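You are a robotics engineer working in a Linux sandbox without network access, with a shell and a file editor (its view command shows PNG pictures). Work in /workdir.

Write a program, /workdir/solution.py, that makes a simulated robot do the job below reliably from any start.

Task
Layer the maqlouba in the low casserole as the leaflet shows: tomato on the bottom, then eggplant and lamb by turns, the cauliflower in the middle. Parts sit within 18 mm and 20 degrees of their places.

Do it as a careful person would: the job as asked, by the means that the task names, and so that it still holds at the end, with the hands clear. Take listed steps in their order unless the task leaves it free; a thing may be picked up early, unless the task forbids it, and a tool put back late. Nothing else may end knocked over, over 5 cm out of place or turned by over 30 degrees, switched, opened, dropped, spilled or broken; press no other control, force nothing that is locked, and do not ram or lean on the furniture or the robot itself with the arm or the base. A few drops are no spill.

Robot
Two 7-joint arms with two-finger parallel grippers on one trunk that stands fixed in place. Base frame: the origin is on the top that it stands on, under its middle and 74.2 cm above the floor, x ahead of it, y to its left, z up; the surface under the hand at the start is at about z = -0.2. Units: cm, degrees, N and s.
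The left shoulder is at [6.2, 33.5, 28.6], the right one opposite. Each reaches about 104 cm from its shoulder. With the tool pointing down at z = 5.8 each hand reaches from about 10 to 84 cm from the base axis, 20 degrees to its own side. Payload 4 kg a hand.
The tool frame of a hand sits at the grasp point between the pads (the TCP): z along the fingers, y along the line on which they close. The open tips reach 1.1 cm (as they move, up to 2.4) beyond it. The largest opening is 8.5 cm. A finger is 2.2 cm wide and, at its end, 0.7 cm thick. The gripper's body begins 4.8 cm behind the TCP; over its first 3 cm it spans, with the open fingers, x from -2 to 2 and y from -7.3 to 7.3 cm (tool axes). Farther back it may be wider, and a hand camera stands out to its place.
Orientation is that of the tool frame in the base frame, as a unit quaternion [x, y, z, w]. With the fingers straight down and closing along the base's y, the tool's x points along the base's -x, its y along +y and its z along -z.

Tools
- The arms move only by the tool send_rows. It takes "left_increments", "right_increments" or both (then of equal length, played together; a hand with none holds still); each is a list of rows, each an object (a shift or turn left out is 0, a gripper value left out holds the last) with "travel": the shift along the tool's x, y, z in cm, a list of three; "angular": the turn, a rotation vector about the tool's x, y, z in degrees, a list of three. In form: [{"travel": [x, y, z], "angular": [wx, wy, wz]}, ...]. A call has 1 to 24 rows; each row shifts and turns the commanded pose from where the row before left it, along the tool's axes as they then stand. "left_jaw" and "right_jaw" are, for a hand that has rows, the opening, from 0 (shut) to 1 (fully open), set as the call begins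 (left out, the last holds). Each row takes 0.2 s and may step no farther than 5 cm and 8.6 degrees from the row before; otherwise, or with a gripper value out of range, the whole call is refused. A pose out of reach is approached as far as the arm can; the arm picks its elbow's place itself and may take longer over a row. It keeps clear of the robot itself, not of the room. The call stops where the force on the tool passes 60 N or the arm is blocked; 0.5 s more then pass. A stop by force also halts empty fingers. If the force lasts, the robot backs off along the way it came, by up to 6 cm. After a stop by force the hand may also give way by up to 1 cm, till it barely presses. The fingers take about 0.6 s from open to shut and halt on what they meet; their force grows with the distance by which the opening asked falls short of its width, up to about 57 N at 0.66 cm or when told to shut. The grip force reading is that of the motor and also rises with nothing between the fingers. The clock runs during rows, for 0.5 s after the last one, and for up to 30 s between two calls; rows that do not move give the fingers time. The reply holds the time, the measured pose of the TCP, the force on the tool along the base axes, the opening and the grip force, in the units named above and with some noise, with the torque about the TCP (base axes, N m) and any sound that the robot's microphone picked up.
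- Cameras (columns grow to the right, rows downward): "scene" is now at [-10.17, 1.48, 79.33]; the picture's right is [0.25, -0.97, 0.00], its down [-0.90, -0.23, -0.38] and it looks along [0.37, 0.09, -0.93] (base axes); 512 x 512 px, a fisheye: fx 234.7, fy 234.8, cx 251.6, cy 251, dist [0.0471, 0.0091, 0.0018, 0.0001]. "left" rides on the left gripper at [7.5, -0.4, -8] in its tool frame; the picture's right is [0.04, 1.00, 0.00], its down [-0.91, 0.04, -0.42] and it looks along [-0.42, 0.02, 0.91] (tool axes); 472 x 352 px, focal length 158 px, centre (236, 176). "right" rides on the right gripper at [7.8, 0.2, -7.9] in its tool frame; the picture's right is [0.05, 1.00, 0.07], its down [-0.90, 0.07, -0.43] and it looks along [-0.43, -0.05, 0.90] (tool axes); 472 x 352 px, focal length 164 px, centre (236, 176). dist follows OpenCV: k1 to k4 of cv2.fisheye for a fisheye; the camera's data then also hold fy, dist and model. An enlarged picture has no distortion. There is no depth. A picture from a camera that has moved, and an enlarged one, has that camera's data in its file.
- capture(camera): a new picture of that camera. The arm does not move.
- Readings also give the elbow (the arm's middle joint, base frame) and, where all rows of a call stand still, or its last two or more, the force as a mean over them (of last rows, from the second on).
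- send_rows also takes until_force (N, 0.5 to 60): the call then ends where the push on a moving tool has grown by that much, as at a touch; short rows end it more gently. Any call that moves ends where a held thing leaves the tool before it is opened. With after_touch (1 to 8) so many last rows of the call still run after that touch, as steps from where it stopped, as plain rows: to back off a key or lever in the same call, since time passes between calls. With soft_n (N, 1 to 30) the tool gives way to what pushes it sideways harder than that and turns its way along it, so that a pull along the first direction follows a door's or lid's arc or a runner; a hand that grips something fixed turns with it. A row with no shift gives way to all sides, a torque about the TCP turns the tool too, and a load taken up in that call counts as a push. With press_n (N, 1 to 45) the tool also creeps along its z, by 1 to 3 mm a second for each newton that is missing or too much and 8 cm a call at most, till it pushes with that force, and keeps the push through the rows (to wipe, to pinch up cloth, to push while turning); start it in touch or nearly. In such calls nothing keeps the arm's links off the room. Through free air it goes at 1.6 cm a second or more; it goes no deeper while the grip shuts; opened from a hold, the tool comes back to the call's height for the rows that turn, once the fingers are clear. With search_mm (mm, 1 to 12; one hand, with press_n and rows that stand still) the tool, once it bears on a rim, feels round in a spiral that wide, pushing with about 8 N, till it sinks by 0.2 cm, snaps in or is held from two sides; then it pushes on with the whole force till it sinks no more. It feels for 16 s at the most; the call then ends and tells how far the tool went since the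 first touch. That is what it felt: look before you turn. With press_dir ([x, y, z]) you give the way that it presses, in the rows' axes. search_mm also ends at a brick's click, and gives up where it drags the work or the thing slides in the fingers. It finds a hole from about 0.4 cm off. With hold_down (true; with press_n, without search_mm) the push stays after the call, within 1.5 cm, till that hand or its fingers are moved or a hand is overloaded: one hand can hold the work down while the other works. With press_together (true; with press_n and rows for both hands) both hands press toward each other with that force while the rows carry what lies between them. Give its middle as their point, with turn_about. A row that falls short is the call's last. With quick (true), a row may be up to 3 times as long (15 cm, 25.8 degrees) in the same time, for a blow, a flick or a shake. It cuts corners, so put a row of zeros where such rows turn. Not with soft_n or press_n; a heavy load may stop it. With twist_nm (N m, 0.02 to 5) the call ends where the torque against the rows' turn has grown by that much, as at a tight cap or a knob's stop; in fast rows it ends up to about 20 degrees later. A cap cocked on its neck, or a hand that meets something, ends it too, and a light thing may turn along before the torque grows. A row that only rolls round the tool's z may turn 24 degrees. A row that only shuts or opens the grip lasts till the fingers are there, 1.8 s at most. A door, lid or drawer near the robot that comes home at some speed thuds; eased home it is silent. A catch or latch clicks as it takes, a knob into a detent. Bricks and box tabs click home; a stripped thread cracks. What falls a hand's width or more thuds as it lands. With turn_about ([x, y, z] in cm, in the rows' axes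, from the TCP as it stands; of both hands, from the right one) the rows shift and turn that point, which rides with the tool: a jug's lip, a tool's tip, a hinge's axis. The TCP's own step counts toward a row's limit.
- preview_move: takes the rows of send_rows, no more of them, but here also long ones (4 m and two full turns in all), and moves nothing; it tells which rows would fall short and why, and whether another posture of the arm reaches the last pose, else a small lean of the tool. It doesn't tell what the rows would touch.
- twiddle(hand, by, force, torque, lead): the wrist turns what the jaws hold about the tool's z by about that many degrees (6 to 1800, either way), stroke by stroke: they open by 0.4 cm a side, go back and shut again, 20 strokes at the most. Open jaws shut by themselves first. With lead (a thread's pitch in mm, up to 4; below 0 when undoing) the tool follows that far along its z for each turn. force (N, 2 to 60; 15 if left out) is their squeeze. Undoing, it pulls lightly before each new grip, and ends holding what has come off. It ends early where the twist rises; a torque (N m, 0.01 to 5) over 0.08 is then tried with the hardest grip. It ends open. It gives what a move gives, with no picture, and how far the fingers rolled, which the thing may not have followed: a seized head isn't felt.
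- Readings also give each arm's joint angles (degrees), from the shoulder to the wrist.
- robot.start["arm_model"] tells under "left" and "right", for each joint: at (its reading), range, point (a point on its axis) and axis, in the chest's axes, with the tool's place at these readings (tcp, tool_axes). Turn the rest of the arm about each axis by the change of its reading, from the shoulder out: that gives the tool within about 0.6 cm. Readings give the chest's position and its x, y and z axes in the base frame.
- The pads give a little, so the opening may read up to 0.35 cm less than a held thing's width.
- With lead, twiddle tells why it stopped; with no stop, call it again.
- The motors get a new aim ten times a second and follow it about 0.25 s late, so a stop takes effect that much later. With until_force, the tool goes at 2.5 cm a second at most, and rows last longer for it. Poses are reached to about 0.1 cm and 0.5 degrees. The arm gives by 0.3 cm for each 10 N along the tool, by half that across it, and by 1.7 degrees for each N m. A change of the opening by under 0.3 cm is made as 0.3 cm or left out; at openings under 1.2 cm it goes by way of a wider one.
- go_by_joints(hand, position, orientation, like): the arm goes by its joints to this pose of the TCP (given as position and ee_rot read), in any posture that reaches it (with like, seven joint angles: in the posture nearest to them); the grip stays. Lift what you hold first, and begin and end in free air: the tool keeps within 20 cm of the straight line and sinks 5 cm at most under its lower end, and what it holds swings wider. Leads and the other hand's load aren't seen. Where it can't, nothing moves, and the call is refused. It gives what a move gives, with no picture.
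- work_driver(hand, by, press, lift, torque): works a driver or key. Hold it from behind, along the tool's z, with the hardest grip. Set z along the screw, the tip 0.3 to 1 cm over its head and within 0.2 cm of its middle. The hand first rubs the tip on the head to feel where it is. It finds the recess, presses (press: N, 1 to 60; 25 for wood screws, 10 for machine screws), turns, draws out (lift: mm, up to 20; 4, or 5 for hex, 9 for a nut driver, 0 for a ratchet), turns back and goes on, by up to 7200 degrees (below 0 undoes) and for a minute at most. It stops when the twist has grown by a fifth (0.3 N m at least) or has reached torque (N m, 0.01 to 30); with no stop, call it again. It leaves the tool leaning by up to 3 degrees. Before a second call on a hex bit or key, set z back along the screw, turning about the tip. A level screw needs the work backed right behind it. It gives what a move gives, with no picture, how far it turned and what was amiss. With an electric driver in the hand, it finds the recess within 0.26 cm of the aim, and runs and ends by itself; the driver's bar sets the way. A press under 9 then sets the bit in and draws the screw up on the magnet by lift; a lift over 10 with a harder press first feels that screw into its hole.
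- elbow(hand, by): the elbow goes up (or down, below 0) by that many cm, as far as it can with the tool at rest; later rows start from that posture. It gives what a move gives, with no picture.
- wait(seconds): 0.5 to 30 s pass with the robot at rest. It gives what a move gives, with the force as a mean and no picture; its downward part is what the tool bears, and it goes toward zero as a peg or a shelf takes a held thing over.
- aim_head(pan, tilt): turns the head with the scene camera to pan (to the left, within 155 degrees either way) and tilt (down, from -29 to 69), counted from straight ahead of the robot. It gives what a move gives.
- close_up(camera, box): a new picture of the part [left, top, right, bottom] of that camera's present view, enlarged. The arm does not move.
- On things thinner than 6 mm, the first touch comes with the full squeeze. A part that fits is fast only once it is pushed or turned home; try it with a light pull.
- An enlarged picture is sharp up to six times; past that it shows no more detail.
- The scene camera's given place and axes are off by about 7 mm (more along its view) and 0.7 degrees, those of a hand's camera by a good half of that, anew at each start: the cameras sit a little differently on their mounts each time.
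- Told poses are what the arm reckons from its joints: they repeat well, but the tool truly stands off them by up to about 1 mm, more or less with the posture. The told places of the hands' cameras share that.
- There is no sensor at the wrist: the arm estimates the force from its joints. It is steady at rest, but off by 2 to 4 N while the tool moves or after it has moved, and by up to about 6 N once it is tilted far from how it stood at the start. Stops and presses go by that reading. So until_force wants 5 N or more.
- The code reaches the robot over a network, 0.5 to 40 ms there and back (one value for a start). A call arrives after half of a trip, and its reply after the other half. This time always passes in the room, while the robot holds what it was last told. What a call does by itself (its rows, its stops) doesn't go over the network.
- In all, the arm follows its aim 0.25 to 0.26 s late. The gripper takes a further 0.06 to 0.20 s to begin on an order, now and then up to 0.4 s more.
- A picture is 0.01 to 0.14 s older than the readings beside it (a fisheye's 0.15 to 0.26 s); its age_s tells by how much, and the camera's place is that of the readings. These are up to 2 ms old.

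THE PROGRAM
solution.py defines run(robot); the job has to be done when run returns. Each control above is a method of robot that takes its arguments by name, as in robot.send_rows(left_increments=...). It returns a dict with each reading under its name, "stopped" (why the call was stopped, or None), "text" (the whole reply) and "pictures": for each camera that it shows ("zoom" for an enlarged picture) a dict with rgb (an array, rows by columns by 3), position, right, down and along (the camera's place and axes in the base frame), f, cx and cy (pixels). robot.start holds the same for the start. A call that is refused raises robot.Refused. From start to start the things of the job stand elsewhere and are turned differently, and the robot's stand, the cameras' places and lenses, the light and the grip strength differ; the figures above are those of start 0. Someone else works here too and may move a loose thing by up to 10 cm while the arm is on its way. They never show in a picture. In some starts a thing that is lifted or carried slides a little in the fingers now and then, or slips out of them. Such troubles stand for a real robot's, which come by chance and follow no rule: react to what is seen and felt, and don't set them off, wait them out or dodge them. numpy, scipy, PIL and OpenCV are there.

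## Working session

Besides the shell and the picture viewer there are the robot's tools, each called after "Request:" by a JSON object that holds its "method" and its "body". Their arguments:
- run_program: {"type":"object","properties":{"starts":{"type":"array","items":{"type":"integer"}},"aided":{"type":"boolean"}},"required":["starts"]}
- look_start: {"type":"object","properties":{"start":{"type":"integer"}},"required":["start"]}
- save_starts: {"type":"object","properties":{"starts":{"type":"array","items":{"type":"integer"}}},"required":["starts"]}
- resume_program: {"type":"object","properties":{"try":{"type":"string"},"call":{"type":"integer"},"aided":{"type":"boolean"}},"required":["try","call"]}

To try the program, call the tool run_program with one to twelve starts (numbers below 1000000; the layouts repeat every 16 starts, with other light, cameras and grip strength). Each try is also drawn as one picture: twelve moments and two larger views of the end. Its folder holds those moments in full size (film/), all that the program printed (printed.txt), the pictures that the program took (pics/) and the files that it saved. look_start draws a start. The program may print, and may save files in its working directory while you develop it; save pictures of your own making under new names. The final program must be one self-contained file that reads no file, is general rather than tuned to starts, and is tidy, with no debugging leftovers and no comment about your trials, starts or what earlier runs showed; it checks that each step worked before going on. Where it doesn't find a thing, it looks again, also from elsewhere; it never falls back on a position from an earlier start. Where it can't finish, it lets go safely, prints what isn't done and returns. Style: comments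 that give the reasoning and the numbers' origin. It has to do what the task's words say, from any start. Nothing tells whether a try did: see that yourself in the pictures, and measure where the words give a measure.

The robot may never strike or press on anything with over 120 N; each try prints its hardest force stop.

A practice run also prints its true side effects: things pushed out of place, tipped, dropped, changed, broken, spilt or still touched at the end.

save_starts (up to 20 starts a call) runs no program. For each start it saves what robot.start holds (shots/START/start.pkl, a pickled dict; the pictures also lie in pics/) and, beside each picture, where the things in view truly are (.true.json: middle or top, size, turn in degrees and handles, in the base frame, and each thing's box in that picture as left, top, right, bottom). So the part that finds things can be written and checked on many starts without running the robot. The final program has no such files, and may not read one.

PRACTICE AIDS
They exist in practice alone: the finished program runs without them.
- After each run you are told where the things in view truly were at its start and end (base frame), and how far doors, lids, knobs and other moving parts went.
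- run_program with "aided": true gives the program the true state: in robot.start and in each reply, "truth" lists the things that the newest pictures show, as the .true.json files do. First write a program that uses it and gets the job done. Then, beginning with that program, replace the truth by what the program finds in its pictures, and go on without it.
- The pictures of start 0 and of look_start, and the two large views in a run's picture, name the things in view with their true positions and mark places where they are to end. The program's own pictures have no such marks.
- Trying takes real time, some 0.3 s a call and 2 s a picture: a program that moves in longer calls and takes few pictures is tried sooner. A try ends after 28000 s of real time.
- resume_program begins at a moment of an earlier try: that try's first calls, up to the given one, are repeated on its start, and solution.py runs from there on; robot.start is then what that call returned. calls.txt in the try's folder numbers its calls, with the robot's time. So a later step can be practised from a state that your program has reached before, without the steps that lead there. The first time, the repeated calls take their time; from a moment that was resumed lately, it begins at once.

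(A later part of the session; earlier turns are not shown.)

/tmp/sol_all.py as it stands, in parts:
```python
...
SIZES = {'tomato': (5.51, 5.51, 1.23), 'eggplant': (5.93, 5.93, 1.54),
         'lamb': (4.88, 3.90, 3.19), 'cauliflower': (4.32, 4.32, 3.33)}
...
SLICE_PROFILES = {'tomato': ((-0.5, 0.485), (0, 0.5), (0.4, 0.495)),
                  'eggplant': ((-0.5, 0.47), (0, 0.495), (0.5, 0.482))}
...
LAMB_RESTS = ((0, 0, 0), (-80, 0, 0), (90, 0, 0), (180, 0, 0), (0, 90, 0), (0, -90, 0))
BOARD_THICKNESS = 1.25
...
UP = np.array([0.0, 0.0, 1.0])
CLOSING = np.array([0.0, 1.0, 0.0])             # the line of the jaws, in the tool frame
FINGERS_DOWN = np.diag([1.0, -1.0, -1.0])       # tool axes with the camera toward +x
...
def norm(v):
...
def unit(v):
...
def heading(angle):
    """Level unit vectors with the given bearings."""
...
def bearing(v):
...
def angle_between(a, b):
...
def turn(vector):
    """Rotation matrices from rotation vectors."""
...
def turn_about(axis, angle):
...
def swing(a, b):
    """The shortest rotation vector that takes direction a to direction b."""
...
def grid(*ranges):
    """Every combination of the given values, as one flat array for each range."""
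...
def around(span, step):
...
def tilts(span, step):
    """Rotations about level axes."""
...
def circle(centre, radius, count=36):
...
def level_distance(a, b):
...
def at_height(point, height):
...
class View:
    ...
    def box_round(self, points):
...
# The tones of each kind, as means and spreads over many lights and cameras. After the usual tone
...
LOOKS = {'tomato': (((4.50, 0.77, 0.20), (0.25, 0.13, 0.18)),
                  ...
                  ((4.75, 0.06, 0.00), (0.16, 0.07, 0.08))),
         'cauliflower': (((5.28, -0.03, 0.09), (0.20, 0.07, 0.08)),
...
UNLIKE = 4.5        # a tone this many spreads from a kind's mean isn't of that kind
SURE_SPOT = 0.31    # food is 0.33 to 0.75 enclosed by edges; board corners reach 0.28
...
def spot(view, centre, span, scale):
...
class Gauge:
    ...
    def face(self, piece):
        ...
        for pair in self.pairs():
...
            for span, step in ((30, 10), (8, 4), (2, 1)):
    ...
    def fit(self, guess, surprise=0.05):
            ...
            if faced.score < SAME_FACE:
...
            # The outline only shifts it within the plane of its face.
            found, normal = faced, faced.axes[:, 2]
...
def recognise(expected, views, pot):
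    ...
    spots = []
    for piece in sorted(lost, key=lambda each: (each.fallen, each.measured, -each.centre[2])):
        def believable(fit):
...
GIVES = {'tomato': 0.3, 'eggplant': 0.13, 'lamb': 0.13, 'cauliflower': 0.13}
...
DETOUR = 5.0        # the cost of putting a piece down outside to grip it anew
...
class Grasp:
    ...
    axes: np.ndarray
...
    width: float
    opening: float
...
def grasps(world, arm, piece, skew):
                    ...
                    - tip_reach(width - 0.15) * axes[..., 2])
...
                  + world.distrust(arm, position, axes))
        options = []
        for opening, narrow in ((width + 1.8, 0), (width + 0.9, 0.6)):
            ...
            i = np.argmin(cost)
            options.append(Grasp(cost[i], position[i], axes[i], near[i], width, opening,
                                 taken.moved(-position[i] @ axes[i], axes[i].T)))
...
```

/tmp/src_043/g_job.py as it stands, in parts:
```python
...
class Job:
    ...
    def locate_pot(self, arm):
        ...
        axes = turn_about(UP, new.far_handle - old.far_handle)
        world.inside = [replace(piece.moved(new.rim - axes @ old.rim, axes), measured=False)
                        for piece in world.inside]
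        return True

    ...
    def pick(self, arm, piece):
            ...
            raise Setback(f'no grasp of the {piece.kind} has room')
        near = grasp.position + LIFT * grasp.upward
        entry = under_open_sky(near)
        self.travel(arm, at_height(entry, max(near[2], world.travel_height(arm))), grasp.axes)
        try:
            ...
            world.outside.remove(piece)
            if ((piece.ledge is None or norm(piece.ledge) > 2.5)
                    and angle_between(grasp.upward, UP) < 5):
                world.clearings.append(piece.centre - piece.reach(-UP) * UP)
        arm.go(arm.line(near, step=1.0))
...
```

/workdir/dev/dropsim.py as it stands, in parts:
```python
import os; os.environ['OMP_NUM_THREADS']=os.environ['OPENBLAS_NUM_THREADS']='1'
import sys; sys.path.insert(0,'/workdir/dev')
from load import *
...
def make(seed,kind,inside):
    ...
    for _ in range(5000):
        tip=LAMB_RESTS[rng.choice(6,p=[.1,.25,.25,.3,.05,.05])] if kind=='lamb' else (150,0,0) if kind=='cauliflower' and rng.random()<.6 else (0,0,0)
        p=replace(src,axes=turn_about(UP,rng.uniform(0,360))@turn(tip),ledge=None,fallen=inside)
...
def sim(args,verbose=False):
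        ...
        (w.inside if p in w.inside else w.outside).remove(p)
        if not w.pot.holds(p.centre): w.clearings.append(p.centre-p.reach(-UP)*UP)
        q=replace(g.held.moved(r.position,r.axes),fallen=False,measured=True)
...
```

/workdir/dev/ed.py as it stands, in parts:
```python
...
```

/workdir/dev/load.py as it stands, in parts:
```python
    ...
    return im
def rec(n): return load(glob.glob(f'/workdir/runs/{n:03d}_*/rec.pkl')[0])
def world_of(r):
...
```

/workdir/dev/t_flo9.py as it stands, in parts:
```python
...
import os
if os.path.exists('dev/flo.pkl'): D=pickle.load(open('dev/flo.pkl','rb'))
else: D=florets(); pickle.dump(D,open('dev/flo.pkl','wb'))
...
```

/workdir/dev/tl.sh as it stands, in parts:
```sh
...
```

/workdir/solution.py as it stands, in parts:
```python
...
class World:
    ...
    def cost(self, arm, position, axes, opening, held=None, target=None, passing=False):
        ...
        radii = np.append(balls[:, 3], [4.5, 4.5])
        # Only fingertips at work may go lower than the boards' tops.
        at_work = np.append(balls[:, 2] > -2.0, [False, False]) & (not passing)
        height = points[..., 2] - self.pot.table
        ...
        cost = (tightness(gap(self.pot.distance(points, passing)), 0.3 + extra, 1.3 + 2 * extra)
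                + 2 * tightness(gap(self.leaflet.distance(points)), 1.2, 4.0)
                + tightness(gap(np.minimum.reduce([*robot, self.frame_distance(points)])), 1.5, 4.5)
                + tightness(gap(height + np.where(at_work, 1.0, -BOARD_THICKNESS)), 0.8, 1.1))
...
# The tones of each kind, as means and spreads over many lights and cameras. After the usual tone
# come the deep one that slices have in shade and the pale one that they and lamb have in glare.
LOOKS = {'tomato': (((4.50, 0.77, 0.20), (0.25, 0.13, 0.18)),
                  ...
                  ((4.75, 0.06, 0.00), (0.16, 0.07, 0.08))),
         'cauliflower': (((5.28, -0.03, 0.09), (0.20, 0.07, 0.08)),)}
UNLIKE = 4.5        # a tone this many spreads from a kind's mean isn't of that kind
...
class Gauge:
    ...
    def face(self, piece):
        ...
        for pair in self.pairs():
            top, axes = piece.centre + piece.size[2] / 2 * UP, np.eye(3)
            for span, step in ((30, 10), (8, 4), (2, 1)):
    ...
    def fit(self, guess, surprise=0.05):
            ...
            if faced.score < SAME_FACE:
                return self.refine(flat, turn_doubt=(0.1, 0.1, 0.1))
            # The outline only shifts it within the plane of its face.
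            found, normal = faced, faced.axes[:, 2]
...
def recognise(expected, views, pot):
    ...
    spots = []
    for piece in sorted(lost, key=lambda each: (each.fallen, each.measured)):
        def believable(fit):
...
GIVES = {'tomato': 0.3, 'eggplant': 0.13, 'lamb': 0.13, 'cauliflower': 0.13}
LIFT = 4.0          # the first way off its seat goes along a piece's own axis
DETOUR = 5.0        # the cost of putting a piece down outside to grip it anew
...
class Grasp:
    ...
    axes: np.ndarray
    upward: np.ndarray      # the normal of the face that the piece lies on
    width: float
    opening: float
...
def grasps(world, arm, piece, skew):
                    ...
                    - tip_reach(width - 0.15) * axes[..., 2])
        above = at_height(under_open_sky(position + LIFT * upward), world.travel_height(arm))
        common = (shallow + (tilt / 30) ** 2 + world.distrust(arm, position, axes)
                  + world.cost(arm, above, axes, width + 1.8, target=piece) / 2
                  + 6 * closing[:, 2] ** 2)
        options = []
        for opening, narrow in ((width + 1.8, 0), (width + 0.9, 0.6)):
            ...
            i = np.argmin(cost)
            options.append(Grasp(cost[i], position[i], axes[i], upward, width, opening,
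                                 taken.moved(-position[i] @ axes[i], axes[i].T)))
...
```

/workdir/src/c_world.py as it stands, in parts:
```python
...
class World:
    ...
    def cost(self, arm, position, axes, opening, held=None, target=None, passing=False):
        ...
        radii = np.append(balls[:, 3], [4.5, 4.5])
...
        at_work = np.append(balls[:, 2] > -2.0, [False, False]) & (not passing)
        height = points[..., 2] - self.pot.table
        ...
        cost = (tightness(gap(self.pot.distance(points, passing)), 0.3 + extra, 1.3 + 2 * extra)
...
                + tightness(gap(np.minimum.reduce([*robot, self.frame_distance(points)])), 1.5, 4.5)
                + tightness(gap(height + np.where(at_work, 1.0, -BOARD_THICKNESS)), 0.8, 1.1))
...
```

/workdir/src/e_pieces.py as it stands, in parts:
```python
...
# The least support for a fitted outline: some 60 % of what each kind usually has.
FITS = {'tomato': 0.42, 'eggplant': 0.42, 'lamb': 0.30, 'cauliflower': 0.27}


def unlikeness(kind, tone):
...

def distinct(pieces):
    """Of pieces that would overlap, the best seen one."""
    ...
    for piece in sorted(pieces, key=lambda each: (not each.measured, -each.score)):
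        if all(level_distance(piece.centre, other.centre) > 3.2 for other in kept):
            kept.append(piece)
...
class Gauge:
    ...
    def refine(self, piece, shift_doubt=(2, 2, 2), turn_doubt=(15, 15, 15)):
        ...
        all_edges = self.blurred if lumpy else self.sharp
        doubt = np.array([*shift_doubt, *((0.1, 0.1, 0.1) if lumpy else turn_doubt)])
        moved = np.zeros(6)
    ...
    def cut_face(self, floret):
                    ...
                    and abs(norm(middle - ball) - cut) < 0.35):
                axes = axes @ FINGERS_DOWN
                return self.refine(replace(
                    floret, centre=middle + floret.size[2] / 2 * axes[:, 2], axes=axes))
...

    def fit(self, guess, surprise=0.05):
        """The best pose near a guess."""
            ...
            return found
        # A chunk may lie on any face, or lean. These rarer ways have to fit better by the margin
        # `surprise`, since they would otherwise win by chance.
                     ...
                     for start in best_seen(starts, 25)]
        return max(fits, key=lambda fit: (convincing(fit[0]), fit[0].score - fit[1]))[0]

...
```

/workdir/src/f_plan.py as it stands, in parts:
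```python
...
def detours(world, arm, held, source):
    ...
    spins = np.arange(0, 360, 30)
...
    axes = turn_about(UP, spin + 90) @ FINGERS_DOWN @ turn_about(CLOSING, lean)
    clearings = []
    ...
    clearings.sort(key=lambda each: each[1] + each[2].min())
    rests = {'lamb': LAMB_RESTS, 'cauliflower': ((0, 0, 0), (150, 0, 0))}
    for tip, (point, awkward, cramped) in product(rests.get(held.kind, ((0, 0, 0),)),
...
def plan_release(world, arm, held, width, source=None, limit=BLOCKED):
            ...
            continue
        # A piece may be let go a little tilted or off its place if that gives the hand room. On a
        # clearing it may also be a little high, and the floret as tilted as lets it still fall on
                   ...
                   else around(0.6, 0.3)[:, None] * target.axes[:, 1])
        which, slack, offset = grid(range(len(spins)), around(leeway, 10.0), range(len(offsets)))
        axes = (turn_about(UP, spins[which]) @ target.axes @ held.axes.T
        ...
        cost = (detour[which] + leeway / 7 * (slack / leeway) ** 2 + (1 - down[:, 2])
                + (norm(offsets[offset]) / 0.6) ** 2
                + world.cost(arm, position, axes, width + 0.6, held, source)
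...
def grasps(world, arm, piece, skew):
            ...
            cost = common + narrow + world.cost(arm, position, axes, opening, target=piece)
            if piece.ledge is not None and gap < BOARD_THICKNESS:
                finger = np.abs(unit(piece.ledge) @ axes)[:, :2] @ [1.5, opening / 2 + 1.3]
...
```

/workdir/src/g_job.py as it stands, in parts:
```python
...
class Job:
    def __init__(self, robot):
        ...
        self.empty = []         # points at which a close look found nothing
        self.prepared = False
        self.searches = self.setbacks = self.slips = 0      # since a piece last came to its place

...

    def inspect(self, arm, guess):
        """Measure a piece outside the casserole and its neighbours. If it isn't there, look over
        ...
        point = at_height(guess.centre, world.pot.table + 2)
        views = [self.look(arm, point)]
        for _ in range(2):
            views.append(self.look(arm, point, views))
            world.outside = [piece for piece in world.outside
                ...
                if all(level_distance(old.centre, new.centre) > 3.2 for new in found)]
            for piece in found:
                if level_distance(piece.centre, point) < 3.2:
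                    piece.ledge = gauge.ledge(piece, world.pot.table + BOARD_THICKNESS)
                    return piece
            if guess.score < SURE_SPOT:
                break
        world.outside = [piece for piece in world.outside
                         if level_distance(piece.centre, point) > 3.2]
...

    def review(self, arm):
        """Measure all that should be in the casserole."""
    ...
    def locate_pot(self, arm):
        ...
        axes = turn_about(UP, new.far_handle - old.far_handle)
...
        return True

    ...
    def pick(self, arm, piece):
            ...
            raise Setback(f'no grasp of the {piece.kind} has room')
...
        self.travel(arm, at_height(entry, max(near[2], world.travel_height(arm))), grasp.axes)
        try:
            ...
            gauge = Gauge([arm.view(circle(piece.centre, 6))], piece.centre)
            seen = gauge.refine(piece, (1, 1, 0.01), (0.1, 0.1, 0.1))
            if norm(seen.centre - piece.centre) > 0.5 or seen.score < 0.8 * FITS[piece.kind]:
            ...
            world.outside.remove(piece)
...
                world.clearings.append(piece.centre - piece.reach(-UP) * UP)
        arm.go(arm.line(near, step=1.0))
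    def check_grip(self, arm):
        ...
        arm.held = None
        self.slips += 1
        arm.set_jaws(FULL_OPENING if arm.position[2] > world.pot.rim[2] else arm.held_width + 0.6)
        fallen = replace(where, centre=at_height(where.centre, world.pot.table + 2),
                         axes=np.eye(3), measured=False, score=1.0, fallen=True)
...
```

View /workdir/v/a.png

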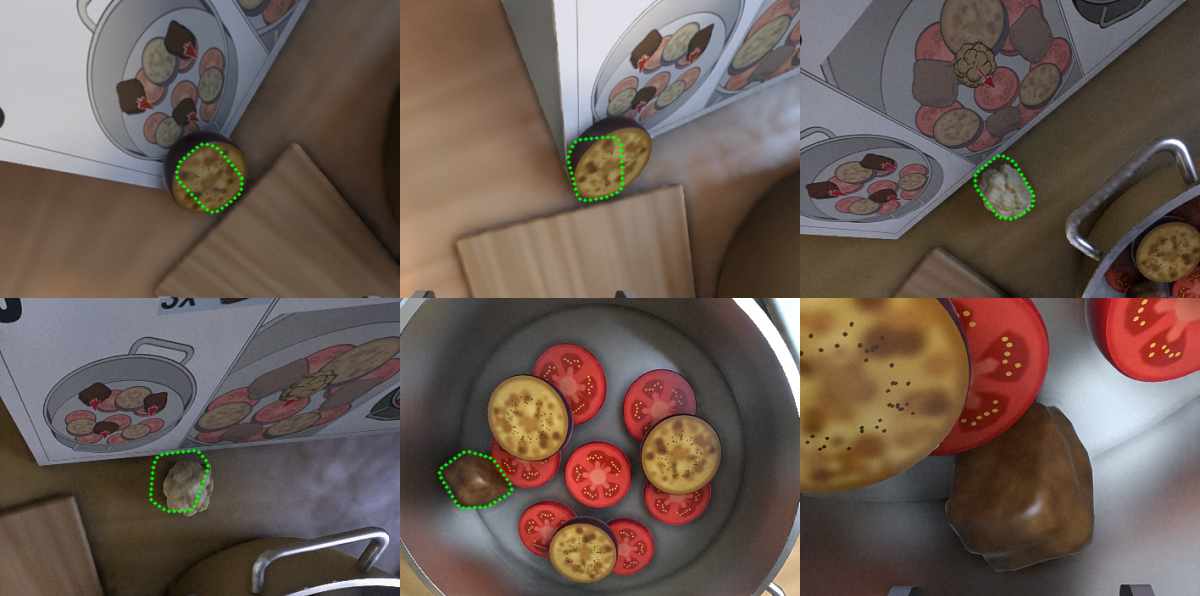

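```bash
cd /workdir && cp -r src /tmp/src_043 && python - <<'E'
import sys; sys.path.insert(0,'dev')
from ed import *
# pot moved: pieces stay measured
sub('g','''        world.inside = [replace(piece.moved(new.rim - axes @ old.rim, axes), measured=False)
                        for piece in world.inside]
''','''        world.inside = [piece.moved(new.rim - axes @ old.rim, axes) for piece in world.inside]
''')
sub('e',"key=lambda each: (each.fallen, each.measured)):","key=lambda each: (each.fallen, each.measured, -each.centre[2])):")
# approach within the pads' plane, checked for room
sub('f',"LIFT = 4.0          # the first way off its seat goes along a piece's own axis","LIFT = 4.0          # the last stretch to a piece, and the first away with it")
sub('f',"    upward: np.ndarray      # the normal of the face that the piece lies on\n","    near: np.ndarray        # the position from which the fingers go down beside the piece\n")
sub('f','''        above = at_height(under_open_sky(position + LIFT * upward), world.travel_height(arm))
        common = (shallow + (tilt / 30) ** 2 + world.distrust(arm, position, axes)
                  + world.cost(arm, above, axes, width + 1.8, target=piece) / 2
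                  + 6 * closing[:, 2] ** 2)
''','''        near = position + LIFT * unit(UP - closing[:, 2:] * closing)
        above = at_height(under_open_sky(near), world.travel_height(arm))
        on_the_way = np.maximum(*(world.cost(arm, each, axes, width + 1.8, target=piece)
                                  for each in (near, above)))
        common = (shallow + (tilt / 30) ** 2 + 6 * closing[:, 2] ** 2 + on_the_way / 2
                  + world.distrust(arm, position, axes))
''')
sub('f',"axes[i], upward, width, opening,","axes[i], near[i], width, opening,")
sub('g','''        near = grasp.position + LIFT * grasp.upward
        entry = under_open_sky(near)
''','''        near, entry = grasp.near, under_open_sky(grasp.near)
''')
sub('g','''            if ((piece.ledge is None or norm(piece.ledge) > 2.5)
                    and angle_between(grasp.upward, UP) < 5):
''','''            if piece.tilt < 5 and (piece.ledge is None or norm(piece.ledge) > 2.5):
''')
sub('c','''                + 2 * tightness(gap(self.leaflet.distance(points)), 1.2, 4.0)
''','''                + 2 * tightness(gap(self.leaflet.distance(points) + at_work), 1.2, 4.0)
''')
sub('c',"        # Only fingertips at work may go lower than the boards' tops.\n","        # Only fingertips at work may go close to the leaflet, or lower than the boards' tops.\n")
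# floret in shade
sub('e',"""         'cauliflower': (((5.28, -0.03, 0.09), (0.20, 0.07, 0.08)),)}""","""         'cauliflower': (((5.28, -0.03, 0.09), (0.20, 0.07, 0.08)),
                         ((4.70, 0.03, 0.18), (0.20, 0.05, 0.06)))}""")
sub('e',"# come the deep one that slices have in shade and the pale one that they and lamb have in glare.","# come a deep one for shade and a pale one for glare, where a kind needs them.")
# steep slices
sub('e',"top, axes = piece.centre + piece.size[2] / 2 * UP, np.eye(3)","top, axes = piece.centre + piece.size[2] / 2 * piece.axes[:, 2], piece.axes")
sub('e','''                return self.refine(flat, turn_doubt=(0.1, 0.1, 0.1))
''','''                # Either glare hides its pattern, or it leans steeply on something.
                steep = map(self.face, best_seen(map(roughly, tilts(75, 15)), 4))
                return best_seen([self.refine(start, turn_doubt=(0.1, 0.1, 0.1))
                                  for start in (flat, *steep)
                                  if start is flat or start.score > SAME_FACE], 1)[0]
''')
E
grep -n "upward" src/g_job.py
cat > dev/t_ident.py <<'E'
import os; os.environ['OMP_NUM_THREADS']=os.environ['OPENBLAS_NUM_THREADS']='1'
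import sys; sys.path.insert(0,'/workdir/dev')
from load import *
cv2.setNumThreads(1)
def one(d):
    out=[]
    for i,r in enumerate(load(d+'/rec.pkl')):
        if r[0]!='inspect' or not r[2]: continue
        views,g,old,pot=r[1]; point=at_height(g.centre,pot.table+2)
        T=[t for t in r[2] if t['name'].split()[0] in SIZES and level_distance(np.array(t['centre']),point)<3.2]
        spots=[p for v in views for p in spot(v,point,11,pot.scale) if level_distance(p.centre,point)<3.2]
        new=None
        if len(spots)>1: new=Gauge(views,point).identify(replace(spots[0],centre=np.mean([p.centre for p in spots],axis=0)))
        def ok(p):
            if not T: return p is None
            t=T[0]; return p is not None and t['name'].startswith(p.kind) and norm(p.centre-t['centre'])<.55 and abs(p.tilt-(t['tilt'] if p.kind not in SLICE_PROFILES else min(t['tilt'],180-t['tilt'])))<12
        s=lambda p:p and f'{p.kind[:4]} {p.centre.round(1)} t{p.tilt:.0f} s{p.score:.2f}'
        out.append((ok(old),ok(new),f"{d[14:]} {i} old {s(old)} new {s(new)} T {T and (T[0]['name'][:4],T[0]['centre'],T[0]['tilt'])}"))
    return out
from multiprocessing import Pool
D=sorted(sum((glob.glob(f'/workdir/runs/0{a}*') for a in sys.argv[1:]),[]))
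with Pool(2) as P: R=sum(P.map(one,D,1),[])
print(len(R),'old',sum(r[0] for r in R),'new',sum(r[1] for r in R))
for r in R:
    if not (r[0] and r[1]): print(int(r[0]),int(r[1]),r[2])
E
timeout 3000 python dev/t_ident.py 38 39 40 41 43 > /tmp/id.txt 2>&1; cut -c1-170 /tmp/id.txt | head -50
```

```text
668 old 653 new 655
0 1 038_start15 45 old caul [ 16.5 -32.6   2.9] t0 s0.44 new toma [ 16.4 -33.9   0.4] t1 s0.76 T ('toma', [16.4, -33.8, 0.4], 0)
0 1 038_start15 54 old caul [ 16.5 -32.7   3. ] t0 s0.45 new toma [ 16.4 -33.9   0.3] t1 s0.74 T ('toma', [16.4, -33.8, 0.4], 0)
0 0 039_start29 85 old caul [48.2 14.   1.2] t0 s0.58 new caul [48.2 14.   1.2] t0 s0.58 T ('caul', [48.3, 14.0, 1.1], 19)
0 0 043_start108 67 old lamb [47.9 20.4  0.8] t0 s0.36 new lamb [47.9 20.4  0.8] t0 s0.36 T ('eggp', [48.1, 20.0, 2.4], 48)
0 0 043_start108 82 old lamb [47.7 19.9  3.8] t0 s0.37 new lamb [47.7 19.9  3.8] t0 s0.37 T ('eggp', [48.1, 20.0, 2.4], 48)
0 0 043_start109 76 old lamb [11.5 -5.5  0.7] t87 s0.46 new lamb [11.5 -5.5  0.7] t87 s0.46 T ('lamb', [11.3, -5.6, 0.7], 0)
0 0 043_start109 114 old caul [ 48.3 -10.2   1.2] t0 s0.59 new caul [ 48.3 -10.2   1.2] t0 s0.59 T ('caul', [48.3, -10.1, 0.5], 158)
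0 0 043_start109 120 old caul [41.7  9.5  2.3] t0 s0.42 new caul [41.7  9.5  2.3] t0 s0.42 T ('caul', [41.9, 9.5, 2.0], 142)
0 0 043_start111 125 old lamb [50.9 11.   0.1] t167 s0.32 new caul [50.5 10.4  2.1] t0 s0.37 T ('caul', [50.6, 10.8, 1.7], 96)
0 0 043_start111 131 old lamb [50.7 10.5  1.4] t87 s0.34 new caul [50.5 10.4  2.1] t0 s0.38 T ('caul', [50.6, 10.8, 1.7], 96)
0 0 043_start111 146 old lamb [50.8 10.7  1.2] t81 s0.35 new caul [50.6 10.7  1.6] t0 s0.37 T ('caul', [50.6, 10.8, 1.7], 96)
0 0 043_start111 156 old lamb [50.7 10.8  0.8] t80 s0.31 new caul [50.5 11.   1.3] t0 s0.34 T ('caul', [50.6, 10.8, 1.7], 96)
0 0 043_start112 122 old lamb [31.1  9.1  1.6] t85 s0.32 new caul [31.2  8.6  2. ] t0 s0.29 T ('caul', [31.1, 8.7, 1.5], 124)
0 0 043_start112 132 old caul [31.2  8.4  2.2] t0 s0.36 new caul [31.2  8.4  2.2] t0 s0.36 T ('caul', [31.1, 8.7, 1.5], 124)
0 0 043_start112 135 old caul [31.2  8.4  2.4] t0 s0.41 new caul [31.2  8.4  2.4] t0 s0.41 T ('caul', [31.1, 8.7, 1.5], 124)
```

```bash
cd /workdir && dev/tl.sh 43 109 "DROP caul" 40 | cut -c1-125; dev/tl.sh 43 112 "DROP caul" 50 | tail -22| cut -c1-125; python - <<'E'
import sys; sys.path.insert(0,'dev')
from load import *
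ims=[]
for s,I in ((109,(114,120,76)),(112,(132,))):
    R=load(f'runs/043_start{s}/rec.pkl')
    for i in I:
        r=R[i]
        for v in r[1][0][:2]:
            b=v.box_round(circle(r[1][2].centre,4)); im=overlay(v,[r[1][2]] if i==76 else [])[b[1]:b[3],b[0]:b[2]]; ims.append(cv2.resize(im,(280,280),interpolation=cv2.INTER_CUBIC))
show(ims,4,'a')
E
```

```text
DROP cauliflower [41.7 -3.9 12.7]
 hand caul [32.2 -15.3 11.6] t0 s0.27 err [-16.0 -5.2 11.1] T158 w0.50 F0.0
 in lay_down left 108
~the cauliflower isn't in the fingers.
 review 2 t0.4/28 e0.4/68 l0.2/61 MISSING | lamb [36.3 -19.4 2.4] t0 s0.48 err [0.0 -0.0 0.1] T0
 review 3 t0.4/24 e0.4/63 l0.2/52 MISSING | lamb [36.3 -19.3 2.4] t0 s0.45 err [0.0 0.0 0.1] T0
1028s inspect right caul [45.3 -13.9 1.2] 2 -> None
1035s inspect right caul [48.2 -10.1 1.2] 2 -> caul [48.2 -10.1 0.6] t158 s0.55 err [-0.0 -0.0 0.1] T158
 grasp None
 in pick right 113
~no grasp of the cauliflower has room.
1042s inspect right caul [48.2 -10.1 0.6] 2 -> caul [48.3 -10.1 1.1] t0 s0.59 err [-0. -0.0 0.6] T158
 grasp None
 in pick right 115
~no grasp of the cauliflower has room.
1055s inspect left caul [48.3 -10.1 1.1] 2 -> caul [48.2 -10.0 0.5] t158 s0.57 err [-0.0 0.0 0.0] T158
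 grasp c2.19 w4.1 o5.9 lean8 dir102
 hand caul [48.0 -10.1 11.3] t158 s0.30 err [-0.1 -0.4 0.2] T159 w-0.1 F1.4
 release c37.79 [42.7 10.7 3.6] lean41
 hand caul [42.4 9.8 11.6] t150 s0.39 err [-0.1 0.1 -0.] T151 w-0.1 F1.3
 release c37.28 [42.7 10.7 3.6] lean41
1119s inspect left caul [42.3 9.8 2.4] 2 -> caul [41.7 9.5 2.2] t0 s0.42 err [-0.1 0.0 0.2] T142
 grasp c0.00 w4.1 o5.9 lean0 dir-100
 hand caul [42.2 9.4 11.6] t0 s0.20 err [0.3 -0.3 0.2] T142 w-0.1 F0.9
 release c0.93 [32.3 -15.1 3.4] lean0
 hand caul [32.2 -15.3 11.6] t0 s0.42 err [-0.2 -0.2 0.4] T142 w-0.1 F1.0
 release c0.47 [32.0 -15.0 3.4] lean0
 review 2 t0.5/29 e0.3/70 l0.2/50 c0.7/61 | toma [37.0 -10.8 0.3] t0 s0.21 err [0.1 0.0 0.1] T0
cpu {'__init__': 5, 'follow': 1, 'take_stock': 2, 'calibrate': 4, 'refine': 24, 'inspect': 33, 'plan_release': 7, 'plan_grasp
 hand caul [33.0 11.7 12.5] t158 s0.31 err [0.3 -0.0 0.1] T158 w-0.1 F2.3
 release c56.60 [33.2 12.2 3.9] lean11
1228s inspect left caul [33.0 11.9 2.7] 2 -> caul [32.3 11.6 2.7] t155 s0.54 err [0.0 0. 0.1] T158
 grasp c0.00 w4.3 o6.1 lean0 dir-146
 hand caul [32.5 11.4 12.5] t155 s0.22 err [0.5 0.0 0.1] T158 w-0.1 F1.3
 release c56.66 [32.6 11.7 3.9] lean16
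1262s inspect left caul [32.3 11.6 2.7] 2 -> caul [31.6 11.0 2.8] t155 s0.49 err [0.0 0.0 0.2] T158
 grasp c0.00 w4.3 o6.1 lean0 dir-146
 hand caul [31.7 10.9 12.5] t155 s0.23 err [0.4 -0. 0.1] T158 w-0.1 F1.5
 release c56.67 [31.9 11.2 3.9] lean16
1294s inspect left caul [31.6 11.0 2.7] 2 -> lamb [31.0 9.0 1.5] t85 s0.32 err [-6.1 9.1 -1.5] T0
1303s inspect left lamb [17.3 -3.1 1.9] 2 -> None
1308s inspect left lamb [17.6 -8.8 1.9] 2 -> None
1314s inspect left lamb [20.5 -5.4 1.9] 2 -> None
1327s inspect right lamb [50.0 -6.7 1.9] 2 -> None
1335s inspect right lamb [23.0 0.9 1.9] 2 -> None
1349s inspect left lamb [31.2 28.3 1.9] 2 -> None
stock Leaflet(foot=array([51.3, -4.3, -0.2]), backward=np.int64(2)) [-40.1 47.0] c(31,8)40 l(20,-6)23 l(19,-1)21 l(25,-60)21
~no more cauliflower was in sight.
 review 2 e0.2/72 t0.1/25 t0.2/28 MISSING | toma [28.2 -2.3 1.0] t0 s0.22 err [0.1 -0.0 0.1] T0
 review 3 e0.2/71 l0.3/56 t0.1/26 MISSING | toma [28.2 -2.3 1.0] t0 s0.22 err [0.1 -0.0 0.1] T0
1400s inspect left caul [31.2 8.4 1.9] 2 -> caul [31.2 8.4 2.1] t0 s0.36 err [0.1 -0.3 0.6] T124
```

View /workdir/v/a.png

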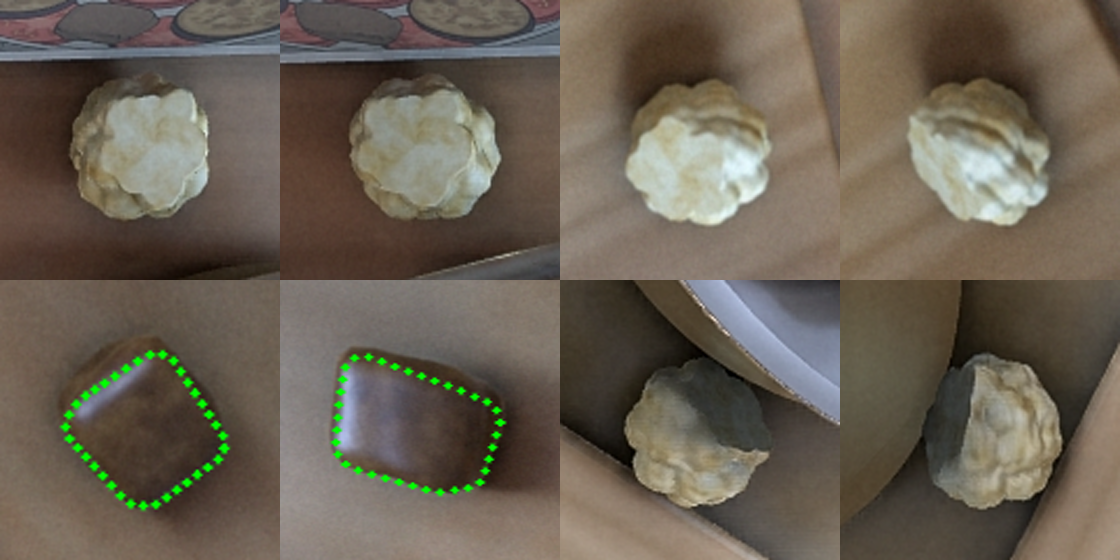

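```bash
cd /workdir && cat > dev/t_flo10.py <<'E'
import os; os.environ['OMP_NUM_THREADS']=os.environ['OPENBLAS_NUM_THREADS']='1'
import sys; sys.path.insert(0,'/workdir/dev')
from load import *
cv2.setNumThreads(1)
C=[(f[0],f[1],f[2],f[3]) for f in load('dev/flo.pkl')]
C=[c for i,c in enumerate(C) if c[2]['tilt']>20 or i%3==0]
for d in sorted(glob.glob('runs/043*')):
    for i,r in enumerate(load(d+'/rec.pkl')):
        if r[0]=='inspect':
            T=[t for t in r[2] if t['name'].startswith('caul') and level_distance(np.array(t['centre']),r[1][1].centre)<3]
            if T: C.append((d[5:]+f' {i}',r[1][0],T[0],r[1][3]))
def one(k):
    n,views,t,pot=C[k]; c=np.array(t['centre']); g=Gauge(views,c); p=Piece('cauliflower',pot.scale,c)
    up=g.refine(g.slide(p,(1.2,1.2,1.8))); cf=g.cut_face(up)
    res=[]
    for a in (45,67,90,112,135):
        S=[g.slide(replace(up,axes=ax,centre=up.centre+.4*(ax[:,2]-UP)),(.6,.6,.6)) for ax in turn_about(heading(np.arange(0.,360,20)),a)]
        res.append(g.refine(best_seen(S,1)[0]).score)
    return t['tilt'],f"{n} n{len(views)} T{t['tilt']} cut{cf.tilt:.0f} up{up.score:.2f} {((np.array(res)-up.score)*100).round().astype(int)}",max(res)-up.score
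from multiprocessing import Pool
with Pool(2) as P: R=P.map(one,range(len(C)))
for r in sorted(R):
    if r[0]>20: print(r[1])
U=sorted([r for r in R if r[0]<=20],key=lambda r:-r[2]); print(len(U))
for r in U[:6]: print(r[1])
E
python dev/t_flo10.py; dev/tl.sh 43 110 "DROP caul" 40 | cut -c1-125 | grep -v review
```

```text
024_start5 n3 T53 cut0 up0.35 [1 6 2 2 3]
024_start5 n3 T67 cut0 up0.39 [ 1  6  4 -5 -4]
043_start111 125 n2 T96 cut0 up0.37 [ 1  8 13  0  2]
043_start111 131 n2 T96 cut0 up0.38 [ 0  9 11  1  4]
043_start111 146 n2 T96 cut0 up0.36 [ 4  8 12  6  5]
043_start111 156 n2 T96 cut0 up0.35 [ 8  5 15 10  3]
043_start112 122 n2 T124 cut0 up0.30 [ 6 10  9 10  6]
043_start112 132 n2 T124 cut0 up0.38 [ 1  6  7 11  6]
043_start112 135 n2 T124 cut0 up0.41 [3 4 7 6 5]
024_start5 n3 T128 cut129 up0.46 [ 2 -7 -5  0  4]
024_start6 n3 T133 cut127 up0.42 [ 5 -2 -1  4  7]
024_start6 n3 T142 cut144 up0.45 [ 1  0 -2  0  3]
043_start109 120 n2 T142 cut0 up0.42 [ 4 -1  0 -2  2]
024_start5 n3 T152 cut152 up0.47 [ 7  2 -4 -5 -3]
024_start6 n3 T158 cut159 up0.46 [ 3 -1 -3 -1 -2]
024_start6 n3 T158 cut160 up0.43 [-2  0 -2 -1 -4]
043_start109 112 n2 T158 cut158 up0.57 [ -1  -5 -11  -4  -5]
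043_start109 114 n2 T158 cut0 up0.58 [ 0 -1 -6 -5  1]
043_start109 116 n2 T158 cut158 up0.56 [  0  -7  -6 -10  -6]
043_start112 105 n2 T158 cut160 up0.47 [-1 -5 -4 -7 -4]
043_start112 109 n2 T158 cut160 up0.52 [ 0  0 -5 -3  1]
043_start112 113 n2 T158 cut158 up0.54 [ 1  1 -6  0 -1]
043_start112 116 n2 T158 cut155 up0.51 [ 5  4 -4 -3 -2]
043_start112 119 n2 T158 cut155 up0.47 [4 5 0 2 0]
54
024_start5 n3 T1 cut0 up0.38 [9 6 5 7 4]
038_start3r n3 T0 cut0 up0.05 [1 3 1 1 1]
043_start110 119 n2 T0 cut0 up0.49 [ 0 -3 -4 -3  3]
039_start9r n2 T0 cut0 up0.56 [ 0 -5 -8 -6  2]
025_start12i n2 T0 cut0 up0.39 [ 0 -1  2  0 -1]
023_start6 n3 T0 cut0 up0.42 [-1 -1  0 -1  2]
DROP cauliflower [37.9 30.1 14.0]
 hand caul [37.3 8.1 12.7] t10 s0.15 err [7.2 -12.9 11.2] T0 w0.54 F0.1
 in lay_down left 111
~the cauliflower isn't in the fingers.
stock Leaflet(foot=array([54.9, 7.8 , -0.0]), backward=np.int64(-4)) [-49.9 40.4] c(29,21)41 l(13,-33)25 l(-5,8)24 e(-6,-45)2
~no more cauliflower was in sight.
1224s inspect left caul [29.1 21.1 1.9] 2 -> caul [30.0 21.0 1.6] t0 s0.52 err [-0.0 -0.0 0.1] T0
 grasp None
 in pick left 118
~no grasp of the cauliflower has room.
1238s inspect right caul [30.0 21.0 1.6] 2 -> caul [30.0 21.2 1.6] t0 s0.49 err [-0.0 0.1 0.1] T0
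 grasp c0.95 w4.4 o6.2 lean7 dir20
 hand caul [29.8 21.3 12.9] t0 s0.29 err [-0.0 0.2 0.1] T0 w-0.1 F2.9
 release c0.77 [37.3 8.3 4.3] lean8
 hand caul [37.3 8.5 12.9] t0 s0.34 err [0.1 0.3 0.2] T0 w-0.1 F2.3
 release c0.44 [37.2 8.2 4.4] lean7
cpu {'__init__': 5, 'follow': 1, 'take_stock': 3, 'calibrate': 4, 'refine': 33, 'inspect': 21, 'plan_release': 15, 'plan_gras
```

```bash
cd /workdir && python - <<'E'
import sys; sys.path.insert(0,'dev')
from load import *
R=load('runs/043_start108/rec.pkl')
for i in (67,82):
    views,g,old,pot=R[i][1]; t=[t for t in R[i][2] if t['tilt']==48][0]
    point=at_height(g.centre,pot.table+2); G=Gauge(views,point); guess=Piece('eggplant',pot.scale,point)
    ro=lambda ax:G.slide(replace(guess,axes=ax),(1.2,1.2,1.8))
    f=G.face(ro(np.eye(3))); print(t,'flat',f.centre,f.tilt,f.score,G.refine(f).score)
    for s in best_seen(map(ro,tilts(75,15)),4):
        f=G.face(s); r=G.refine(f,turn_doubt=(.1,.1,.1)); q=G.refine(s); print(s.centre,round(s.tilt),round(s.score,2),'|',f.centre,round(f.tilt),round(f.score,2),'|',r.centre,round(r.score,2),'|',q.centre,round(q.tilt),round(q.score,2))
import dropsim
w,p=dropsim.make(21,'cauliflower',True); arm=w.arms[1]
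spin,lean=grid(np.arange(0,360,30),(-35,35)); axes=turn_about(UP,spin+90)@FINGERS_DOWN@turn_about(CLOSING,lean)
for c in w.clearings[:6]: print(c,np.minimum(w.cost(arm,c+2.2*UP-1.1*axes[...,2],axes,6.5,target=p),99).round().astype(int))
E
```

```text
{'name': 'eggplant slice', 'centre': [48.1, 20.0, 2.4], 'size': [5.8, 5.8, 1.5], 'yaw': 98.0, 'tilt': 48, 'foot_top_z': [-0.5, 5.3]} flat [48.4  20.05  2.86] 40.09211836457927 0.7337855696678162 0.6694677102854298
[48.23 20.03  2.52] 45 0.51 | [48.24 20.03  2.66] 47 0.96 | [48.08 20.    2.49] 0.78 | [48.08 20.    2.48] 47 0.8
[47.93 20.03  2.52] 30 0.47 | [48.12 20.1   2.54] 48 0.96 | [48.09 20.    2.52] 0.74 | [48.1  19.99  2.47] 45 0.75
[47.93 20.03  2.52] 0 0.47 | [48.4  20.05  2.86] 40 0.73 | [48.18 19.98  2.41] 0.51 | [48.04 19.97  2.42] 12 0.46
[47.93 20.03  2.52] 15 0.45 | [48.39 20.2   2.9 ] 40 0.73 | [48.18 19.99  2.4 ] 0.52 | [48.03 19.97  2.43] 14 0.44
{'name': 'eggplant slice', 'centre': [48.1, 20.0, 2.4], 'size': [5.8, 5.8, 1.5], 'yaw': 98.0, 'tilt': 48, 'foot_top_z': [-0.5, 5.3]} flat [48.45 19.96  3.  ] 40.909673774786036 0.6420911550521851 0.7421985429336082
[48.08 19.91  2.52] 45 0.7 | [48.11 19.95  2.55] 48 0.94 | [48.08 19.98  2.54] 0.76 | [48.08 19.98  2.51] 47 0.8
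[48.08 19.91  2.52] 47 0.52 | [48.09 19.78  2.52] 47 0.94 | [48.08 19.99  2.53] 0.78 | [48.08 19.98  2.51] 47 0.8
[48.08 19.91  2.52] 15 0.49 | [48.4  19.92  2.85] 48 0.94 | [48.08 19.98  2.54] 0.76 | [48.1  19.98  2.42] 18 0.49
[48.38 20.21  1.92] 34 0.49 | [48.3  19.82  2.79] 48 0.95 | [48.08 19.98  2.53] 0.79 | [48.35 20.09  2.04] 27 0.49
[ 27.86 -46.56   0.94] [99 99 99 99 99 99 99 99 99 99 99 99 99 99 99 99  6 99  0 99  0 99  0 99]
[ 27.11 -37.49   0.92] [99 99 99 99 99 99 99 99 99 99 99 99 10 99  3 99  0 99  0 99  0 99  0 99]
[26.23 28.62  0.85] [99 99 99 99 99 99 99 99 99 99 99 99 99 99 99 99 99 99 99 99 99 99 99 99]
[ 13.93 -49.9   -0.19] [99 99 99 99 99 99 99 99 99 99 99 99 99 99 99 99 99 99  0 99 99 99 99 99]
[ 20.08 -34.71   0.93] [99 99 99 99 99 99 99 99 99 99 99 99 99 99  1 99  0 99  0 99  0 99  1 99]
[ 11.29 -22.91  -0.27] [ 1 99 99 99 99 99 99 99 99 99 99 99 99 99 99 99 99 99 99 99  0 99  0 99]
```

```bash
cd /workdir && python - <<'E'
import sys; sys.path.insert(0,'dev')
from ed import *
sub('f',"    spin, lean = grid(spins, (-35, 35))\n","    spin, lean = grid(spins, (-40, 25))     # the wrist allows more with the camera underneath\n")
sub('f',"((0, 0, 0), (150, 0, 0))}","((0, 0, 0), (135, 0, 0))}")
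between('f','        # A piece may be let go a little tilted','        which, slack','''        # A piece may be let go a little tilted or off its place if that gives the hand room; over
        # a clearing, a little high. The floret has to be righted in one go, which takes more of
        # both: it falls on its cut face from tilts of up to 48 degrees.
        leeway, offsets = 20, around(0.6, 0.3)[:, None] * target.axes[:, 1]
        if detour.any():
            leeway, highest = (40, 3.0) if held.kind == 'cauliflower' else (20, 1.2)
            offsets = np.linspace(0 * UP, highest * UP, 4)
''')
sub('f',"+ (norm(offsets[offset]) / 0.6) ** 2","+ (norm(offsets[offset]) / 0.6) ** 1.5")
between('e','    def fit(self, guess','        # A chunk may lie on any face','''    def starts(self, guess, rotations, count):
        """The best rough poses near a guess, of one for each rotation."""
        return best_seen([self.slide(replace(guess, axes=axes), (1.2, 1.2, 1.8))
                          for axes in rotations], count)

    def fit(self, guess, surprise=0.05):
        """The best pose near a guess. Rare ways of lying have to fit better by the margin
        `surprise`, since they would otherwise win by chance."""
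        if guess.kind in SLICE_PROFILES:
            return self.fit_slice(guess)
        return (self.fit_chunk if guess.kind == 'lamb' else self.fit_floret)(guess, surprise)

    def fit_slice(self, guess):
        flat, = self.starts(guess, [np.eye(3)], 1)
        faced = self.face(flat)
        if faced.score < SAME_FACE or faced.tilt > 30:
            # Either glare hides its pattern, or it leans steeply on something.
            steep = [each for each in map(self.face, self.starts(guess, tilts(75, 15), 4))
                     if each.score > SAME_FACE]
            return best_seen([self.refine(each, turn_doubt=FIRM) for each in (flat, *steep)], 1)[0]
        # The outline only shifts it within the plane of its face.
        found, normal = faced, faced.axes[:, 2]
        for _ in range(2):
            found = self.refine(found, (2, 2, 0.01), FIRM)
            found.centre += (faced.centre - found.centre) @ normal / normal[2] * UP
        return found

    def fit_floret(self, guess, surprise):
        """A floret on its side shows by the flat in its outlines, if there are three or more."""
        floret = self.cut_face(self.refine(*self.starts(guess, [np.eye(3)], 1)))
        if floret.tilt > 90 or len(self.views) < 3:
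            return floret
        hinge, tilt = grid(np.arange(0.0, 360, 20), (60, 80, 100, 120))
        tipped = self.refine(*self.starts(
            floret, turn_about(UP, hinge) @ turn_about(heading(0.0), tilt), 1))
        return tipped if tipped.score > floret.score + surprise else floret

    def fit_chunk(self, guess, surprise):
''')
between('e','        # A chunk may lie on any face','        return max(fits, key=lambda fit: (convincing','''        """A chunk may lie on any face, or lean."""
        spins = turn_about(UP, bearing(guess.axes[:, 0]) + np.arange(0, 360, 20))
        fits = []
        for tip in LAMB_RESTS:
            margin = surprise * any(tip)
            for start in self.starts(guess, spins @ turn(tip), 3):
                resting = self.refine(start, turn_doubt=(0.3, 0.3, 15))
                leaning = self.refine(resting)
                # Nothing here is thin enough to lean it by under 9 degrees.
                fits += [(resting, margin)] + [(leaning, margin + 0.04)] * int(leaning.tilt > 9)
        if guess.fallen:        # it may be wedged in at any angle
            starts = self.starts(guess, Rotation.random(600, random_state=0).as_matrix(), 25)
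            fits += [(self.refine(self.refine(start)), surprise + 0.04) for start in starts]
''')
sub('e','''                axes = axes @ FINGERS_DOWN
''','''                tip = swing(UP, -axes[:, 2])
                axes = turn(tip) @ turn_about(UP, bearing(tip))     # its x axis is the hinge
''')
sub('e',"*((0.1, 0.1, 0.1) if lumpy else turn_doubt)","*(FIRM if lumpy else turn_doubt)")
sub('g',"(1, 1, 0.01), (0.1, 0.1, 0.1))","(1, 1, 0.01), FIRM)")
sub('e',"""'cauliflower': 0.27}
""","""'cauliflower': 0.27}
FIRM = (0.1, 0.1, 0.1)      # doubts that keep a fit from turning a piece
""")
sub('g','''            for piece in found:
                if level_distance(piece.centre, point) < 3.2:
                    piece.ledge = gauge.ledge(piece, world.pot.table + BOARD_THICKNESS)
                    return piece
            if guess.score < SURE_SPOT:
                break
''','''            piece = next((each for each in found if level_distance(each.centre, point) < 3.2), None)
            # Two views may mislead about a piece that seems tipped or may have tumbled.
            if piece and (len(views) == 4 or piece.tilt < 45 and piece.kind not in self.dropped):
                piece.ledge = gauge.ledge(piece, world.pot.table + BOARD_THICKNESS)
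                return piece
            if not piece and (guess.score < SURE_SPOT or len(views) > 2):
                break
''')
sub('g','''        views = [self.look(arm, point)]
        for _ in range(2):
''','''        views = [self.look(arm, point)]
        for _ in range(3):
''')
sub('g','''        self.prepared = False
''','''        self.dropped = set()    # the kinds of which a piece has slipped from the fingers
        self.prepared = False
''')
sub('g','''        self.slips += 1
''','''        self.slips += 1
        self.dropped |= {held.kind} - set(SLICE_PROFILES)       # slices have no wrong side
''')
E
grep -n "def look" -A14 src/g_job.py | head -3; sed -i 's/(150,0,0)/(158,0,0)/g; s/\*150)/*158)/' dev/dropsim.py; timeout 560 python dev/dropsim.py 32 co | cut -c1-170
```

```text
151:    def look(self, arm, point, earlier=(), height=19.0):
152-        """A view down on a point from another side than the earlier ones."""
153-        for pose in self.world.viewpoints(arm, point, height, [view.position for view in earlier]):
co 28 / 32 [ 0 15  4  5  2  1  0  1  0  4] 11 s
   0 caul out [48. 11.] t158 gaps[ 8.9  3.9 42.4] n12: l:2+32>t135 l:0+53>t143 l:0+32>t135 l:0+53>t143 l:0+32>t135 l:0+53>t143 l:0+32>t135
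   9 caul out [ 12. -20.] t158 gaps[ 4.4 31.8  9.3] n11: r:None r:None l:None l:None r:None
   12 caul out [16. 34.] t158 gaps[21.2 32.   5.1] n12: l:3+38>t165 l:0+52>t135 l:1+34>t135 l:0+52>t135 l:1+34>t135 l:5+21>t38 l:0+1>t0
   13 caul out [44. -7.] t0 gaps[ 2.7  6.8 37.8] n10: r:None l:None l:None r:None r:None
   15 caul out [38. 27.] t158 gaps[14.  15.5 27.5] n14: l:0+31>t135 l:0+32>t135 l:0+32>t143 l:3+25>t39 l:0+0>t0
   25 caul out [ 11. -24.] t158 gaps[ 4.6 32.   5.5] n11: r:None r:None r:None r:None l:None
```

```bash
cd /workdir && python - <<'E'
import sys; sys.path.insert(0,'dev')
from ed import *
between('g','    def inspect(self, arm, guess):','    def review(self','''    def measure(self, views, point):
        """Fit the pieces round a point outside the casserole; return the one at it, or None."""
        world, gauge = self.world, Gauge(views, point)
        spots = [piece for view in views for piece in self.note_spots(view, point, 11)]
        found = []
        for piece in distinct(spots):
            same = [each.centre for each in spots if same_spot(each.centre, piece.centre)]
            if len(same) > 1 and level_distance(piece.centre, point) < 8:
                found.append(gauge.identify(replace(piece, centre=np.mean(same, axis=0))))
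        found = distinct(filter(None, found))
        settled = np.array([point, *(piece.centre for piece in found)])
        world.outside = found + [piece for piece in world.outside
                                 if not same_spot(piece.centre, settled).any()]
        for piece in found:
            if same_spot(piece.centre, point):
                piece.ledge = gauge.ledge(piece, world.pot.table + BOARD_THICKNESS)
                return piece
        return None

    def inspect(self, arm, guess):
        """Look closely at a piece outside the casserole. If it isn't there, look over the
        surroundings for it and return None."""
        point = at_height(guess.centre, self.world.pot.table + 2)
        views = [self.look(arm, point)]
        views.append(self.look(arm, point, views))
        piece = self.measure(views, point)
        missed = piece is None and guess.score > SURE_SPOT
        # Two views may also mislead about a piece that seems tipped or may have tumbled.
        if missed or piece and (piece.tilt > 45 or piece.kind in self.dropped):
            with suppress(Setback):
                for _ in range(2):
                    views.append(self.look(arm, point, views))
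            piece = self.measure(views, point)
        if piece is None:
            self.empty.append(point)
            if missed:
                self.note_spots(self.look(arm, point, height=34), point, 20)
        return piece

''')
sub('e','''def distinct(pieces):''','''def same_spot(a, b):
    """Whether two middles are too near each other to be those of two pieces."""
    return level_distance(a, b) < min(SIZES['lamb'])


def distinct(pieces):''')
sub('e',"        if all(level_distance(piece.centre, other.centre) > 3.2 for other in kept):","        if not any(same_spot(piece.centre, other.centre) for other in kept):")
between('f','        on_the_way = np.max','            if piece.ledge is not None','''        common = (shallow + (tilt / 30) ** 2 + 6 * closing[:, 2] ** 2
                  + world.cost(arm, above, axes, width + 1.8, target=piece) / 2
                  + world.distrust(arm, position, axes))
        options = []
        for opening, narrow in ((width + 1.8, 0), (width + 0.9, 0.6)):
            cost = common + narrow + np.maximum(
                *(world.cost(arm, each, axes, opening, target=piece) for each in (near, position)))
''')
sub('dev/dropsim.py',"if not w.pot.holds(p.centre): w.clearings","if not w.pot.holds(p.centre) and p.tilt<5: w.clearings")
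E
(timeout 2400 python dev/dropsim.py 64 to ti co lo li; python dev/t_ident.py 41 43) > /tmp/drop2.txt 2>&1; cut -c1-170 /tmp/drop2.txt
```

```text
Still running in the background as job /tmp/bash_jobs.1000/b879178b4fb4 (pid 11922).
```

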